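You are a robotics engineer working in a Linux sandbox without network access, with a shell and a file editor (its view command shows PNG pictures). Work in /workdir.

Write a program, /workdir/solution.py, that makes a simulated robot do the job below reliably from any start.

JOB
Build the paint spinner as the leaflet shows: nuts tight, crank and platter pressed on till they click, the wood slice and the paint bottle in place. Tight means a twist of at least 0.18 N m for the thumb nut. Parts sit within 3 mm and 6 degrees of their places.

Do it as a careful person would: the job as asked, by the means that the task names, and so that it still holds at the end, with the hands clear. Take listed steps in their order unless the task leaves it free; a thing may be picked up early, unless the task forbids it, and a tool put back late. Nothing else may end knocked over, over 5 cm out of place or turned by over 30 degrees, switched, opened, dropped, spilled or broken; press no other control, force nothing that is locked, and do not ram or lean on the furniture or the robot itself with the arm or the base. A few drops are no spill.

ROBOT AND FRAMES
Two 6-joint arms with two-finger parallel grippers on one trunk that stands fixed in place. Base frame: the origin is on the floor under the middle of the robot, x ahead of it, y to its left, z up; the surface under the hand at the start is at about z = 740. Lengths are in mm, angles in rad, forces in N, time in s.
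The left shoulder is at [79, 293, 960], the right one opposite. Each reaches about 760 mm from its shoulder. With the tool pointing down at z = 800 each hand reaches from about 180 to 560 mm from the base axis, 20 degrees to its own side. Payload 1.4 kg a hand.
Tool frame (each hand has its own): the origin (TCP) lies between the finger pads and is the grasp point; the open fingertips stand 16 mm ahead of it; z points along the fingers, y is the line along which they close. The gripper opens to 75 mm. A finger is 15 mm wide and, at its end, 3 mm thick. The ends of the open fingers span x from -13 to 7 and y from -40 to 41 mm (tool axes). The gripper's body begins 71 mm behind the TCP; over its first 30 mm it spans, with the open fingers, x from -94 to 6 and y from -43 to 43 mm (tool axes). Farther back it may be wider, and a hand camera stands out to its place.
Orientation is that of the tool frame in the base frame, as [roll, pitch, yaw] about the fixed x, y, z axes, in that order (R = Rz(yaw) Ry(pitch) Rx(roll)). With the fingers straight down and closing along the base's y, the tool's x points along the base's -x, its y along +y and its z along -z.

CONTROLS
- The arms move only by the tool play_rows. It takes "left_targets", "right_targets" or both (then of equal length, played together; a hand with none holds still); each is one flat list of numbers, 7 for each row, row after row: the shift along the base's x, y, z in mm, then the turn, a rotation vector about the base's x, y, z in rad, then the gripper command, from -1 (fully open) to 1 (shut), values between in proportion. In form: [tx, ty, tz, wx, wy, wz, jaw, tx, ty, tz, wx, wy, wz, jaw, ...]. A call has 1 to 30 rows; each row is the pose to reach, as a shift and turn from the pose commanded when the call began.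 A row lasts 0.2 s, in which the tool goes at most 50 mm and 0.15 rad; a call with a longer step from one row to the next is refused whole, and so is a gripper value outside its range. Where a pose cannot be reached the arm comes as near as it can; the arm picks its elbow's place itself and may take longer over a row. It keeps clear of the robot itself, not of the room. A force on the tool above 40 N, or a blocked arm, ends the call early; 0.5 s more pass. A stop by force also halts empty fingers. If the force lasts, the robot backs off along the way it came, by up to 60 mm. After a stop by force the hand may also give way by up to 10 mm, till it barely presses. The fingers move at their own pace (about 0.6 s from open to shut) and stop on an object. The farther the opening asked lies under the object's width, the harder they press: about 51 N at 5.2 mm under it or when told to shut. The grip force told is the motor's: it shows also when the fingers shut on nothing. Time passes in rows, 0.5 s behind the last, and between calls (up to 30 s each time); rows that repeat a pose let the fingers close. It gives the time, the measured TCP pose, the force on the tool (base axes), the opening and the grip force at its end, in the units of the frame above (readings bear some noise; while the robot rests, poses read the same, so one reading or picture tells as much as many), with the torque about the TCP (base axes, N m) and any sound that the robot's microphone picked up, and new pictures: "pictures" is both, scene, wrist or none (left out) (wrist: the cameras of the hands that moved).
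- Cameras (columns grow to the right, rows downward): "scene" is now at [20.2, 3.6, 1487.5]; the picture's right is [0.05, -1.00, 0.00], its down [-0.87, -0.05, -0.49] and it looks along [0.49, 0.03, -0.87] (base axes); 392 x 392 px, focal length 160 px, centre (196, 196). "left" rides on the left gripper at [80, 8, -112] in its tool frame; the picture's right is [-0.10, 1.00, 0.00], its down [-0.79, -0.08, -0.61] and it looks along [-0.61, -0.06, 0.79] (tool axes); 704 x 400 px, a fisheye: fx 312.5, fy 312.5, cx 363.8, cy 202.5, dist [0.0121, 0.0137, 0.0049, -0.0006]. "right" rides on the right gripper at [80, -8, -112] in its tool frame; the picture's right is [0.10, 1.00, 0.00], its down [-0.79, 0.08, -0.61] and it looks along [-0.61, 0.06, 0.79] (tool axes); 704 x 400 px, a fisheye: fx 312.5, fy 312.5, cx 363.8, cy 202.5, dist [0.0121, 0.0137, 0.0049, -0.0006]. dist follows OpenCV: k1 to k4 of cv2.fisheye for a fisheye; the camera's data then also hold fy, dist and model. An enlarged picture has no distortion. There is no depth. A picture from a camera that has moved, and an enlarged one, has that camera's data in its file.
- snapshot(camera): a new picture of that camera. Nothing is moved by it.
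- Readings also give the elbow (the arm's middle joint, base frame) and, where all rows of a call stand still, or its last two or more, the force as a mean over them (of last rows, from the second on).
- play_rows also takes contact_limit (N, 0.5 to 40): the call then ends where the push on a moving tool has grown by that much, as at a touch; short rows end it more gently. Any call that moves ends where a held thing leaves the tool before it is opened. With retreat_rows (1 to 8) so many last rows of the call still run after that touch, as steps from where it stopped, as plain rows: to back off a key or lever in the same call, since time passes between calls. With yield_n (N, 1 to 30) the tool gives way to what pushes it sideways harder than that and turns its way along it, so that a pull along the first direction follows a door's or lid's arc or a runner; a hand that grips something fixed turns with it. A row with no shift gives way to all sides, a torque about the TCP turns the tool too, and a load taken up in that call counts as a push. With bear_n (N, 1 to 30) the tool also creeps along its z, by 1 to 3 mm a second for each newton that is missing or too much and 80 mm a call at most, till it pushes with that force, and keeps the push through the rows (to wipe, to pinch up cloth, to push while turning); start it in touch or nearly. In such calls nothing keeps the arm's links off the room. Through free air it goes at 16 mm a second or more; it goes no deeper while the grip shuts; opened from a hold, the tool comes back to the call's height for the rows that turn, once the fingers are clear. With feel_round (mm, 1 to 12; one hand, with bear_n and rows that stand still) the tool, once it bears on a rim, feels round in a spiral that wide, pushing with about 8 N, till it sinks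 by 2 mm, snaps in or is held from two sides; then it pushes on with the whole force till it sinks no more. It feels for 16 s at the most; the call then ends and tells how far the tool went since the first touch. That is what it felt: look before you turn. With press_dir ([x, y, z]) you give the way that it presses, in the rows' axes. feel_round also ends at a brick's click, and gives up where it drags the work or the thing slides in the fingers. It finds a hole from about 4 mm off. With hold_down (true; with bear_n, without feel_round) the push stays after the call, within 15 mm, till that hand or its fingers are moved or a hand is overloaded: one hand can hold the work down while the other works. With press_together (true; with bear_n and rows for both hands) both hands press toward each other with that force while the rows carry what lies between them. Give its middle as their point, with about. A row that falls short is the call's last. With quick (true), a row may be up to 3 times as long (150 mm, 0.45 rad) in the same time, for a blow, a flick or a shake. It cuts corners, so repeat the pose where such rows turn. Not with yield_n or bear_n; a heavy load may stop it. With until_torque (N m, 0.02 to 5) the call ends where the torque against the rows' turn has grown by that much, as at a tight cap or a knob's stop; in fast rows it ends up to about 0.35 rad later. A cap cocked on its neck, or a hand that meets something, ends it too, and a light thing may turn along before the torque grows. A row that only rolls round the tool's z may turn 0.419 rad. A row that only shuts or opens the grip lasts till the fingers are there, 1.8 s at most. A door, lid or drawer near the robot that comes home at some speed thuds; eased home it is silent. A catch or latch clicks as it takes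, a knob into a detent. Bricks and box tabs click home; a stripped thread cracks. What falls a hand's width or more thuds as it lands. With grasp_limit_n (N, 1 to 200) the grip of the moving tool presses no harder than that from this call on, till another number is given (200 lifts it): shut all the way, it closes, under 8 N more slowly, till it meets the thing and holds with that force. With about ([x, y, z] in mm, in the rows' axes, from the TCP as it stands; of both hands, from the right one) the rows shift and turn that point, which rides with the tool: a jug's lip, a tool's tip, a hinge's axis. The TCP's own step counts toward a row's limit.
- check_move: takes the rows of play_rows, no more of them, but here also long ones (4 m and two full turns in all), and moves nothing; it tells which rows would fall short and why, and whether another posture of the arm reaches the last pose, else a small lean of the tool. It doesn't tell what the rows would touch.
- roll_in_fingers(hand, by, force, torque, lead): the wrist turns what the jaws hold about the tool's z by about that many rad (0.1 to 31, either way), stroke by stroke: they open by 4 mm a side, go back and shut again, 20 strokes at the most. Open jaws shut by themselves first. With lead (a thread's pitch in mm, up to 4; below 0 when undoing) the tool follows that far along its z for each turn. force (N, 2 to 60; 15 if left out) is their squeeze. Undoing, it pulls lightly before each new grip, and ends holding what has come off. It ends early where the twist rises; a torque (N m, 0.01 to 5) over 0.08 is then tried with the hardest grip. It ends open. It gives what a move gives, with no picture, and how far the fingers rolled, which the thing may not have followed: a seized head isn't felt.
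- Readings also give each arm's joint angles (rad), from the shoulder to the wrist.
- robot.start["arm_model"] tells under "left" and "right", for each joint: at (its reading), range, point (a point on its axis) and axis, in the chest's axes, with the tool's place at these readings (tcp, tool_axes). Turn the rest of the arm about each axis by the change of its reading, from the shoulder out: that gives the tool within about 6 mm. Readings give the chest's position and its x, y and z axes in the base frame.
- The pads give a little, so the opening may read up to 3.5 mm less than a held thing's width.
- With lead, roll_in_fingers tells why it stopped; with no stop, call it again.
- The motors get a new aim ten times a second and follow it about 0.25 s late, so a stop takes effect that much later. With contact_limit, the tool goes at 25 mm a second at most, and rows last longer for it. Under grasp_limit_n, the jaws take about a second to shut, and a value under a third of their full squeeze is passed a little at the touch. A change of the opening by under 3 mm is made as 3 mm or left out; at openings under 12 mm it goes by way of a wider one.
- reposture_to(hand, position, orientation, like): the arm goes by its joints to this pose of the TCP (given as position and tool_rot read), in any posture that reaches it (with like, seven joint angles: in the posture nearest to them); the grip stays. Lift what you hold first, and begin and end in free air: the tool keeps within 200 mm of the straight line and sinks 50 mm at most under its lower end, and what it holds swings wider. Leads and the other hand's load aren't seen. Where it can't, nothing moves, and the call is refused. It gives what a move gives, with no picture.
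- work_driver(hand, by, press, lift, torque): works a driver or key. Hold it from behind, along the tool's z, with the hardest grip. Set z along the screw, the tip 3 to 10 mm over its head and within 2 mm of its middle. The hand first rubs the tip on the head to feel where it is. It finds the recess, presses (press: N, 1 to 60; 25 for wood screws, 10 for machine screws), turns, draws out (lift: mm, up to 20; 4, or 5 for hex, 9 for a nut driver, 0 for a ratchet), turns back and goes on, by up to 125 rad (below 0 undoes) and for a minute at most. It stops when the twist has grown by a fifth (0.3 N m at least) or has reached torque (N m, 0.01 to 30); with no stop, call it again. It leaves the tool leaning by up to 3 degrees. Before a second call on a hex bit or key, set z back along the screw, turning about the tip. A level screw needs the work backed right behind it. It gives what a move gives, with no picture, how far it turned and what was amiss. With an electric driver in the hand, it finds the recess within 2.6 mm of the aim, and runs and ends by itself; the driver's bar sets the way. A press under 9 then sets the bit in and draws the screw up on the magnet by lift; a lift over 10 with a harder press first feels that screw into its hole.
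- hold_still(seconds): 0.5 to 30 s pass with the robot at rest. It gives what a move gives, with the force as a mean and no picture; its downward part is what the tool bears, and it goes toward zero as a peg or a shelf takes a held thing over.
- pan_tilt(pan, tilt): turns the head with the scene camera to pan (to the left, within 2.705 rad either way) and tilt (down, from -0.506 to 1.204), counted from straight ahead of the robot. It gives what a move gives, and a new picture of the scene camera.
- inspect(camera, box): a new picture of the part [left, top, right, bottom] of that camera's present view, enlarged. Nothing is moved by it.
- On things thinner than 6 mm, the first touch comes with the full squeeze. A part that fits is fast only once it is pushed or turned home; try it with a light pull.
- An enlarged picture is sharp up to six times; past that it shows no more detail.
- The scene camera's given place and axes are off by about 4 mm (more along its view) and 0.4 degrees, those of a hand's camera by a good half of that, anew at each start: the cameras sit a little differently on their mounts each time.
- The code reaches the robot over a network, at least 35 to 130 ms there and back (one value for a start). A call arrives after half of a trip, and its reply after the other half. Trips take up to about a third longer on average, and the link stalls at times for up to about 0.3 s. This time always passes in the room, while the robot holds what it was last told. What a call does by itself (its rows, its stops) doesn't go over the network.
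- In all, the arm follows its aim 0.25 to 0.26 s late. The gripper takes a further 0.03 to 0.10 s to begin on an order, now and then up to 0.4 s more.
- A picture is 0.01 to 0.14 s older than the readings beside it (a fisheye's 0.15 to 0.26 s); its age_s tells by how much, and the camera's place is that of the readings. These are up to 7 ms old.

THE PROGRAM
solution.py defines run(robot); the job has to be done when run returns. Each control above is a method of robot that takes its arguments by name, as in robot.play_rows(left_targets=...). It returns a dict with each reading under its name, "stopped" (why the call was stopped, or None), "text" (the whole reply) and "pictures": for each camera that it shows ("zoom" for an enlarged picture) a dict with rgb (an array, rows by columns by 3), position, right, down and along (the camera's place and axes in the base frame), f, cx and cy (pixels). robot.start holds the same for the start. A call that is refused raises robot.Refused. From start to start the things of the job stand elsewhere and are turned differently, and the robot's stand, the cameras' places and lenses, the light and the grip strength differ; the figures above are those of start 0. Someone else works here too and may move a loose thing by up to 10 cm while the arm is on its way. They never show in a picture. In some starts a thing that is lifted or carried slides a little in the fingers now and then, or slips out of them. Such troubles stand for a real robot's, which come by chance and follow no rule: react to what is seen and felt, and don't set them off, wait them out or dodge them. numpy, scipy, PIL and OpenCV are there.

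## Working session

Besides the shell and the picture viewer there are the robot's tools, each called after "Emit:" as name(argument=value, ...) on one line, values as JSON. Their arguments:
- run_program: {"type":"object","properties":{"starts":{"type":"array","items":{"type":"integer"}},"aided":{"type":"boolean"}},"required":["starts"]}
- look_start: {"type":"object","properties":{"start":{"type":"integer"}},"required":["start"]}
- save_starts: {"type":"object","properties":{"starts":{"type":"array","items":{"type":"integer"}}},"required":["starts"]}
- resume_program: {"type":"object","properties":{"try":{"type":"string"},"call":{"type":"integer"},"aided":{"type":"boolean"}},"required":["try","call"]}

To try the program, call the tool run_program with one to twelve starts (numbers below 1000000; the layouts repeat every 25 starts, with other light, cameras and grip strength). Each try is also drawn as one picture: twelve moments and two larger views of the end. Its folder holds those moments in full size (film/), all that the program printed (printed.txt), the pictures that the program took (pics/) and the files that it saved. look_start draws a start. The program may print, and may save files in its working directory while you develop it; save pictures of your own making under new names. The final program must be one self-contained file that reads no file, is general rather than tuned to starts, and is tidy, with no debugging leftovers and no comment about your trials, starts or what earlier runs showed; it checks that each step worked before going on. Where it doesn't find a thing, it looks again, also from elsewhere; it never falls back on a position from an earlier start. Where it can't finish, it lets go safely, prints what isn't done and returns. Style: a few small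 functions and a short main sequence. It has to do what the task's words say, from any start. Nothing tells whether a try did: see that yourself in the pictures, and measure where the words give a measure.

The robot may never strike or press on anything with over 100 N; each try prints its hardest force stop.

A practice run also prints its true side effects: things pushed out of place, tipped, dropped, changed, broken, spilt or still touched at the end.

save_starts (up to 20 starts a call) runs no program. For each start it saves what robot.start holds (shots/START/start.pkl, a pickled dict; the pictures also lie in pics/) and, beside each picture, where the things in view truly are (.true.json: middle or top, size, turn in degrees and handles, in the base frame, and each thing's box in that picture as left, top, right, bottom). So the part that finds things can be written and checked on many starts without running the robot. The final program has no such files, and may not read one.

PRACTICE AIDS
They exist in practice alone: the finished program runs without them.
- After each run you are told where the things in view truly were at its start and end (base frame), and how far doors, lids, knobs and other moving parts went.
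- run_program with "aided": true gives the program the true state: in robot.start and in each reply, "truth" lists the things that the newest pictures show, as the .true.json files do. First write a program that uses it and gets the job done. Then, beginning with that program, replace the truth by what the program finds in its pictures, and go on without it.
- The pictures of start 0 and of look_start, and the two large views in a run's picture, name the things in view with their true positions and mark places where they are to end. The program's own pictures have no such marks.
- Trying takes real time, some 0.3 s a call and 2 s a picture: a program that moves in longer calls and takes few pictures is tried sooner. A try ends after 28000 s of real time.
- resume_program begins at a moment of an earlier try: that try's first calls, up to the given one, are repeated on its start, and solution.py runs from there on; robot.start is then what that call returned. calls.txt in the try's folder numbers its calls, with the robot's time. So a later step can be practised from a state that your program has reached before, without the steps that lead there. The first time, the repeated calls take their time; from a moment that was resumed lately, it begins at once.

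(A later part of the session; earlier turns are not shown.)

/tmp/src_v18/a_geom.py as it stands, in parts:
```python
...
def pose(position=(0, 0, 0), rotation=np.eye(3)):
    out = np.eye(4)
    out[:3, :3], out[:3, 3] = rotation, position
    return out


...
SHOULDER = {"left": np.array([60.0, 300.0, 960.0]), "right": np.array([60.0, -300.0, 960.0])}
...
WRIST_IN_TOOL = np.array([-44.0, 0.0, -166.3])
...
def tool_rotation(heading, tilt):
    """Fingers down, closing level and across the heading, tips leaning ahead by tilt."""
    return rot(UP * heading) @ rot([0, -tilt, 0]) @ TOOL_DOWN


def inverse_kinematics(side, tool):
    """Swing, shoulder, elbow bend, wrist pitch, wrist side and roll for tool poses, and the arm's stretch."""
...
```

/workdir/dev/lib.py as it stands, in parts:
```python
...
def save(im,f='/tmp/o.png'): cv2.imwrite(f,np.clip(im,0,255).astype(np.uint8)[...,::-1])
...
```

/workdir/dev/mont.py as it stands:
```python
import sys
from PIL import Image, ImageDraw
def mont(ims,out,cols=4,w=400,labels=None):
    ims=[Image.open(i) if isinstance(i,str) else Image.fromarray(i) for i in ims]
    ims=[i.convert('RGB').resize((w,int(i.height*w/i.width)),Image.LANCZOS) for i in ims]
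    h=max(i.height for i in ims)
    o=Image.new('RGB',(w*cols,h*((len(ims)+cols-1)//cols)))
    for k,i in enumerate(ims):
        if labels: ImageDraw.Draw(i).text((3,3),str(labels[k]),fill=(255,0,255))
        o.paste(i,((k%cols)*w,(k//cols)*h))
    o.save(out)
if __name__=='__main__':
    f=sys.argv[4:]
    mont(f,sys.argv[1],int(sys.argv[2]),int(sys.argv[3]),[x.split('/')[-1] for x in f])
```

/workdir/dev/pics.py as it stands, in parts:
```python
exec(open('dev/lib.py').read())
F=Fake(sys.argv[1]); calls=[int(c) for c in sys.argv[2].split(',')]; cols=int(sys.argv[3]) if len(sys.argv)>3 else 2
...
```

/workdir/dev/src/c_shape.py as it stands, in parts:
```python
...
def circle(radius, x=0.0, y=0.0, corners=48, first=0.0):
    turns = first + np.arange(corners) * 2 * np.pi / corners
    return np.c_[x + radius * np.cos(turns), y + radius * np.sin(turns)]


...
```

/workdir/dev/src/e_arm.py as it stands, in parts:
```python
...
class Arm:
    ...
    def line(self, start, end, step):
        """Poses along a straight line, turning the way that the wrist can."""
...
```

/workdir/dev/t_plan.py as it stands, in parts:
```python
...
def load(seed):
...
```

```bash
cd /workdir; cat > /tmp/chk.py <<'E'
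exec(open('dev/lib.py').read())
import re
from collections import Counter
D=[x for f in glob.glob('runs/022*/chk.pkl') for x in pickle.load(open(f,'rb'))]
print(Counter(re.sub(r'[\d.-]+','#',t)[:150] for _,t in D).most_common(8))
T=np.array([d[0] for d in D]); bad=np.array(['body' in t for _,t in D]); ok=np.array(['every row' in t for _,t in D])
j,s=inverse_kinematics('left',T)
P={k:T[:,:3]@[*p,1] for k,p in dict(tcp=(0,0,0),wrist=WRIST_IN_TOOL,link=(-44,0,-240),cam=(80,0,-112),body=(-44,0,-90),near=(0,0,-90),far=(-90,0,-90)).items()}
im=np.zeros((2*420,4*350,3),np.uint8)
for n,(k,p) in enumerate(P.items()):
    ox,oy=n%4*350,n//4*420; cv2.putText(im,k,(ox+5,oy+12),0,.5,(255,255,255))
    for x in (150,200,250,300): cv2.line(im,(ox+(x-80),oy),(ox+x-80,oy+419),(60,60,60)); cv2.putText(im,str(x),(ox+x-80,oy+25),0,.3,(255,255,255))
    for y in (-200,0,200,400,600): cv2.putText(im,str(y),(ox,oy+int((y+260)/2.3)+20),0,.3,(255,255,255))
    for q,b,o in zip(p,bad,ok):
        if b or o: cv2.circle(im,(ox+int(q[0]-80),oy+int((q[1]+260)/2.3)+20),1,(255,60,60) if b else (60,200,60),-1)
ox,oy=3*350,420
for q,r,b,o in zip(s,P['wrist'],bad,ok):
    if b or o: cv2.circle(im,(ox+int(r[0]-80),oy+int(q-100)),1,(255,60,60) if b else (60,200,60),-1)
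save(im)
rule=(np.minimum(P['wrist'],P['link'])[:,0]>255)&(np.linalg.norm((P['cam']-SHOULDER['left'])[:,:2],axis=1)>105)
print(len(D),ok.sum(),bad.sum(),'rule ok&bad',(rule&bad).sum(),'rule ok & ok',(rule&ok).sum())
E
python3 /tmp/chk.py
```

```text
[('every row is in reach', 2338), ("left hand would fall short: row # (row #: the arm would meet the robot's body; short by # mm and # rad; no clear posture reaches the last pose from he", 939), ("left hand would fall short: row # (row #: the arm would meet the robot's body; short by # mm and # rad; another posture of the arm reaches the last po", 15), ('left hand would fall short: row # (row #: joint # at its end (# is at the shoulder); short by # mm and # rad; no clear posture reaches the last pose f', 3)]
3295 2338 954 rule ok&bad 28 rule ok & ok 1542
```

View /tmp/o.png

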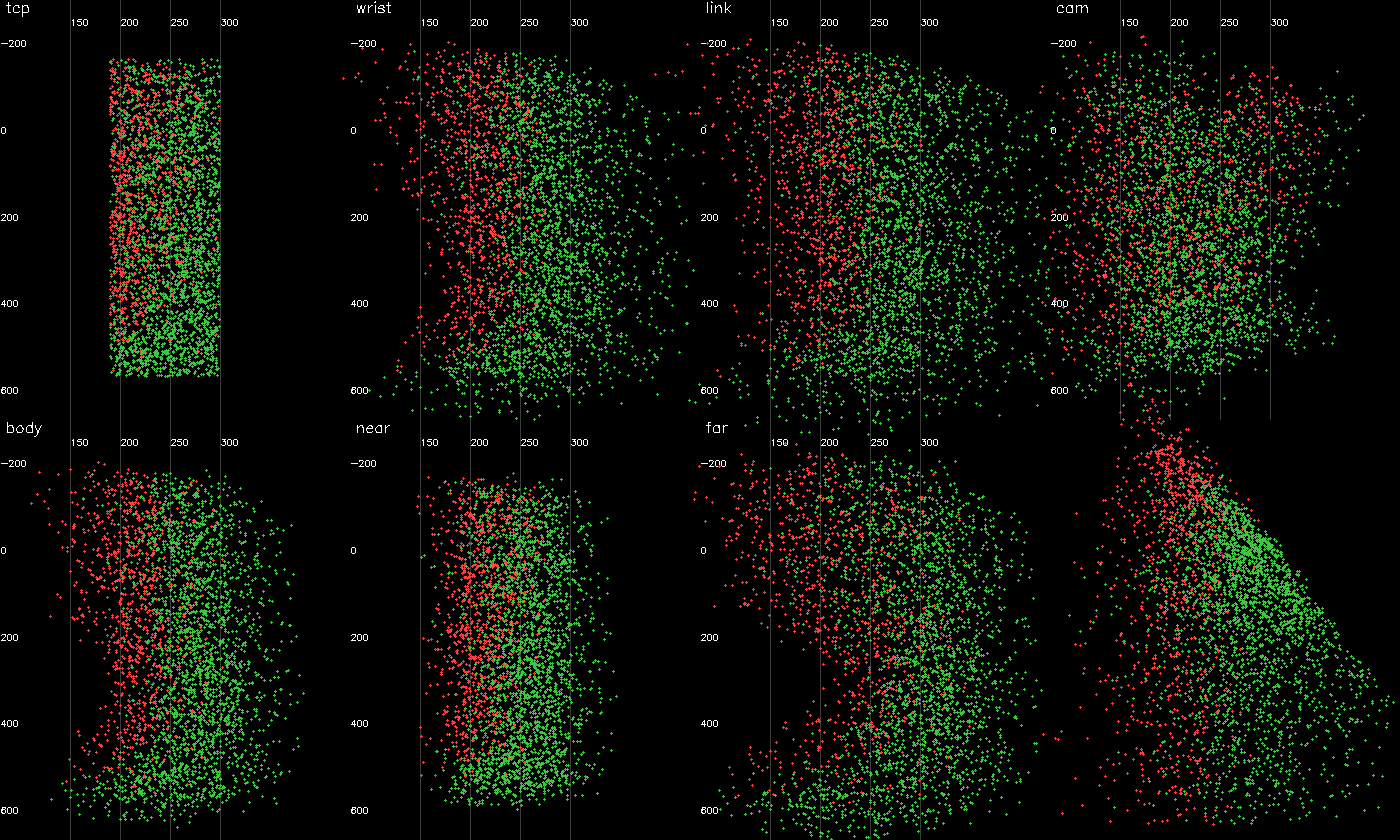

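```bash
cd /workdir; cat >> /tmp/chk.py <<'E'
for cx in (0,170,185,195):
  for bx in (240,245,250,255):
    for st in (0,260,280):
        rule=(np.minimum(P['wrist'],P['body'])[:,0]>bx)&(P['cam'][:,0]>cx)&(s>st)
        print(cx,bx,st,'bad',(rule&bad).sum(),'ok',(rule&ok).sum(),end=' | ')
    print()
rule=(np.minimum(P['wrist'],P['body'])[:,0]>245)&(P['cam'][:,0]>185)
for k in np.flatnonzero(rule&bad)[:20]: print(T[k,:3,3].round(),j[:,k].round(2),s[k].round(),P['cam'][k].round(),P['body'][k].round(),P['link'][k].round(),D[k][1][70:120])
E
python3 /tmp/chk.py | tail -36
```

```text
[('every row is in reach', 2338), ("left hand would fall short: row # (row #: the arm would meet the robot's body; short by # mm and # rad; no clear posture reaches the last pose from he", 939), ("left hand would fall short: row # (row #: the arm would meet the robot's body; short by # mm and # rad; another posture of the arm reaches the last po", 15), ('left hand would fall short: row # (row #: joint # at its end (# is at the shoulder); short by # mm and # rad; no clear posture reaches the last pose f', 3)]
3295 2338 954 rule ok&bad 28 rule ok & ok 1542
0 240 0 bad 97 ok 1854 | 0 240 260 bad 36 ok 1262 | 0 240 280 bad 30 ok 1074 | 
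0 245 0 bad 68 ok 1765 | 0 245 260 bad 24 ok 1215 | 0 245 280 bad 21 ok 1034 | 
0 250 0 bad 46 ok 1667 | 0 250 260 bad 15 ok 1161 | 0 250 280 bad 14 ok 989 | 
0 255 0 bad 35 ok 1548 | 0 255 260 bad 11 ok 1096 | 0 255 280 bad 11 ok 932 | 
170 240 0 bad 60 ok 1603 | 170 240 260 bad 26 ok 1128 | 170 240 280 bad 22 ok 966 | 
170 245 0 bad 41 ok 1541 | 170 245 260 bad 18 ok 1091 | 170 245 280 bad 16 ok 935 | 
170 250 0 bad 28 ok 1475 | 170 250 260 bad 13 ok 1054 | 170 250 280 bad 12 ok 905 | 
170 255 0 bad 20 ok 1384 | 170 255 260 bad 9 ok 1008 | 170 255 280 bad 9 ok 866 | 
185 240 0 bad 19 ok 1442 | 185 240 260 bad 8 ok 1027 | 185 240 280 bad 4 ok 883 | 
185 245 0 bad 10 ok 1388 | 185 245 260 bad 3 ok 994 | 185 245 280 bad 1 ok 855 | 
185 250 0 bad 5 ok 1330 | 185 250 260 bad 1 ok 963 | 185 250 280 bad 0 ok 831 | 
185 255 0 bad 3 ok 1245 | 185 255 260 bad 0 ok 919 | 185 255 280 bad 0 ok 793 | 
195 240 0 bad 7 ok 1319 | 195 240 260 bad 4 ok 943 | 195 240 280 bad 3 ok 816 | 
195 245 0 bad 2 ok 1269 | 195 245 260 bad 1 ok 912 | 195 245 280 bad 1 ok 790 | 
195 250 0 bad 0 ok 1213 | 195 250 260 bad 0 ok 882 | 195 250 280 bad 0 ok 767 | 
195 255 0 bad 0 ok 1138 | 195 255 260 bad 0 ok 841 | 195 255 280 bad 0 ok 732 | 
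[255. 116. 757.] [-0.81  0.41  2.08  0.5   0.34  1.83] 262.0 [194.  20. 835.] [261. 125. 857.] [233.  82. 998.] 's body; short by 31.0 mm and 0.087 rad; another p
[203. 475. 765.] [ 0.32  0.49  2.3   0.26  0.54 -1.29] 211.0 [198. 482. 902.] [248. 403. 818.] [290. 335. 945.] 's body; short by 5.0 mm and 0.017 rad; no clear p
[205. 107. 850.] [-0.96  0.7   1.42  1.34  0.03 -0.05] 392.0 [200. 114. 987.] [249.  34. 903.] [ 291.  -34. 1030.] 's body; short by 4.0 mm and 0.017 rad; no clear p
[278. 502. 757.] [ 0.75  0.37  2.18  0.01 -0.02 -0.06] 239.0 [190. 430. 835.] [286. 508. 857.] [247. 476. 998.] 's body; short by 20.0 mm and 0.07 rad; no clear p
[267. 225. 765.] [-0.41  0.17  2.38  0.22  0.33  1.19] 191.0 [188. 144. 843.] [274. 233. 865.] [ 239.  196. 1006.] 's body; short by 20.0 mm and 0.07 rad; no clear p
[195. 288. 757.] [-0.5   0.64  2.11  0.67  0.23 -0.38] 255.0 [190. 295. 894.] [245. 219. 810.] [292. 155. 937.] 's body; short by 13.0 mm and 0.052 rad; no clear 
[193.  85. 757.] [-0.51  0.57  2.2   0.26 -0.55  1.34] 235.0 [187.  79. 894.] [248. 150. 810.] [300. 210. 937.] 's body; short by 14.0 mm and 0.035 rad; no clear 
[260. 327. 757.] [0.08 0.13 2.52 0.02 0.26 0.82] 159.0 [191. 236. 835.] [266. 335. 857.] [235. 294. 998.] 's body; short by 19.0 mm and 0.07 rad; no clear p
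[288. 102. 757.] [-0.87  0.46  2.02  0.38  0.52  1.49] 275.0 [187.  28. 814.] [282.  98. 857.] [222.  53. 987.] 's body; short by 41.0 mm and 0.122 rad; no clear 
[293. 267. 757.] [-0.13  0.2   2.43 -0.08 -0.07 -0.2 ] 179.0 [186. 305. 835.] [303. 263. 857.] [255. 280. 998.] 's body; short by 4.0 mm and 0.017 rad; no clear p
```

```bash
cd /workdir; sed -i '/^for cx in/,$d' /tmp/chk.py; cat >> /tmp/chk.py <<'E'
from scipy.optimize import differential_evolution
use=bad|ok
def gaps(p):
    xe,ye,zt,rw,rb,rc,bz=p
    out=[]
    for q,r in ((P['wrist'],rw),(T[:,:3]@[-44,0,bz,1],rb),(P['cam'],rc)):
        d=np.maximum(np.abs(q)-[xe,ye,zt],0); out.append(np.linalg.norm(d,axis=1)-r)
    return np.min(out,axis=0)
def loss(p):
    g=gaps(p); return 8*np.logaddexp(0,g[bad]/2).clip(0,6).sum()+np.logaddexp(0,-g[ok]/2).clip(0,6).sum()
r=differential_evolution(loss,[(159,161),(380,520),(840,940),(40,110),(40,110),(10,60),(-130,-60)],seed=1,maxiter=60,tol=1e-4)
print(r.x,r.fun); g=gaps(r.x)
for m in (-4,0,4,8): print(m,((g>m)&bad).sum(),((g>m)&ok).sum())
for k in np.flatnonzero((g>2)&bad)[:12]: print(g[k].round(),T[k,:3,3].round(),j[:,k].round(2),s[k].round(),P['cam'][k].round(),P['body'][k].round(),D[k][1][70:120])
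E
python3 /tmp/chk.py | tail -19
```

```text
[('every row is in reach', 2338), ("left hand would fall short: row # (row #: the arm would meet the robot's body; short by # mm and # rad; no clear posture reaches the last pose from he", 939), ("left hand would fall short: row # (row #: the arm would meet the robot's body; short by # mm and # rad; another posture of the arm reaches the last po", 15), ('left hand would fall short: row # (row #: joint # at its end (# is at the shoulder); short by # mm and # rad; no clear posture reaches the last pose f', 3)]
3295 2338 954 rule ok&bad 28 rule ok & ok 1542
[161.   434.33 851.69  46.2   85.35  25.13 -60.  ] 1910.2921899706562
-4 60 2153
0 32 2071
4 21 1955
8 11 1848
8.0 [255. 116. 757.] [-0.81  0.41  2.08  0.5   0.34  1.83] 262.0 [194.  20. 835.] [261. 125. 857.] 's body; short by 31.0 mm and 0.087 rad; another p
27.0 [238. 193. 850.] [-0.66 -0.41  2.47  0.39  0.28  0.53] 170.0 [113. 201. 907.] [231. 193. 950.] 's body; short by 100.0 mm and 0.209 rad; another 
30.0 [258. 285. 850.] [-0.07 -0.52  2.54  0.36 -0.   -0.01] 154.0 [133. 295. 907.] [251. 286. 950.] 's body; short by 37.0 mm and 0.105 rad; no clear 
29.0 [225. 347. 850.] [ 0.29 -0.26  2.33  0.66  0.03  0.15] 204.0 [136. 305. 946.] [250. 359. 946.] 's body; short by 22.0 mm and 0.07 rad; no clear p
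4.0 [278. 502. 757.] [ 0.75  0.37  2.18  0.01 -0.02 -0.06] 239.0 [190. 430. 835.] [286. 508. 857.] 's body; short by 20.0 mm and 0.07 rad; no clear p
50.0 [256. 296. 850.] [-0.03 -0.34  2.39  0.5   0.04  0.1 ] 189.0 [143. 287. 928.] [267. 297. 950.] 's body; short by 27.0 mm and 0.052 rad; no clear 
18.0 [212. 340. 850.] [ 0.28 -0.33  2.38  0.69  0.04  0.25] 193.0 [128. 290. 946.] [236. 354. 946.] 's body; short by 36.0 mm and 0.122 rad; no clear 
7.0 [203. 403. 850.] [ 0.64 -0.24  2.32  0.65  0.03  0.16] 207.0 [134. 333. 946.] [222. 423. 946.] 's body; short by 16.0 mm and 0.087 rad; no clear 
14.0 [217. 397. 850.] [ 0.53 -0.39  2.42  0.53  0.1   0.29] 182.0 [141. 313. 928.] [224. 405. 950.] 's body; short by 26.0 mm and 0.157 rad; no clear 
7.0 [192. 285. 850.] [ 0.   -0.25  2.34  0.81 -0.    0.34] 201.0 [117. 258. 962.] [233. 300. 940.] 's body; short by 55.0 mm and 0.087 rad; no clear 
6.0 [200. 126. 850.] [-0.86  0.48  1.67  1.14 -0.02  0.06] 347.0 [178. 149. 984.] [252.  72. 917.] 's body; short by 7.0 mm and 0.017 rad; no clear p
5.0 [198. 125. 850.] [-0.71 -0.04  2.17  0.77 -0.    1.46] 241.0 [139.  71. 962.] [230. 155. 940.] 's body; short by 6.0 mm and 0.017 rad; no clear p
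```

```bash
cd /workdir; sed -i '/^from scipy.optimize/,$d' /tmp/chk.py; cat >> /tmp/chk.py <<'E'
def gaps(T,zt,rw,rb,rc,bz,rs):
    out=[]
    for q,r in (((-44,0,-166),rw),((-44,0,bz),rb),((80,0,-112),rc)):
        q=T[:,:3]@[*q,1]
        d=np.maximum(np.abs(q)-[160,440,zt],0); out.append(np.linalg.norm(d,axis=1)-r)
    out.append(np.linalg.norm((q-SHOULDER['left'])[:,:2],axis=1)-rs)
    return np.min(out,axis=0)
park=pose((200,540,960),tool_rotation(0.9,0))[None]
for zt in (860,880,900):
  for rw in (0,55,70):
    for bz in (-60,-75):
        g=gaps(T,zt,rw,88,33,bz,105); print(zt,rw,bz,[(m,int(((g>m)&bad).sum()),int(((g>m)&ok).sum())) for m in (0,3,6)],gaps(park,zt,rw,88,33,bz,105).round())
E
python3 /tmp/chk.py | tail -18
```

```text
860 0 -60 [(0, 3, 1871), (3, 1, 1787), (6, 1, 1697)] [94.]
860 0 -75 [(0, 14, 1930), (3, 6, 1841), (6, 4, 1769)] [94.]
860 55 -60 [(0, 3, 1871), (3, 1, 1787), (6, 1, 1697)] [94.]
860 55 -75 [(0, 14, 1930), (3, 6, 1841), (6, 4, 1769)] [94.]
860 70 -60 [(0, 3, 1871), (3, 1, 1787), (6, 1, 1697)] [94.]
860 70 -75 [(0, 14, 1930), (3, 6, 1841), (6, 4, 1769)] [94.]
880 0 -60 [(0, 1, 1721), (3, 0, 1639), (6, 0, 1535)] [94.]
880 0 -75 [(0, 3, 1764), (3, 0, 1672), (6, 0, 1577)] [94.]
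880 55 -60 [(0, 1, 1721), (3, 0, 1639), (6, 0, 1535)] [94.]
880 55 -75 [(0, 3, 1764), (3, 0, 1672), (6, 0, 1577)] [94.]
880 70 -60 [(0, 1, 1721), (3, 0, 1639), (6, 0, 1533)] [94.]
880 70 -75 [(0, 3, 1764), (3, 0, 1672), (6, 0, 1576)] [94.]
900 0 -60 [(0, 1, 1642), (3, 0, 1551), (6, 0, 1454)] [94.]
900 0 -75 [(0, 1, 1671), (3, 0, 1575), (6, 0, 1476)] [94.]
900 55 -60 [(0, 1, 1642), (3, 0, 1551), (6, 0, 1454)] [94.]
900 55 -75 [(0, 1, 1671), (3, 0, 1575), (6, 0, 1476)] [94.]
900 70 -60 [(0, 1, 1639), (3, 0, 1547), (6, 0, 1451)] [94.]
900 70 -75 [(0, 1, 1669), (3, 0, 1574), (6, 0, 1475)] [94.]
```

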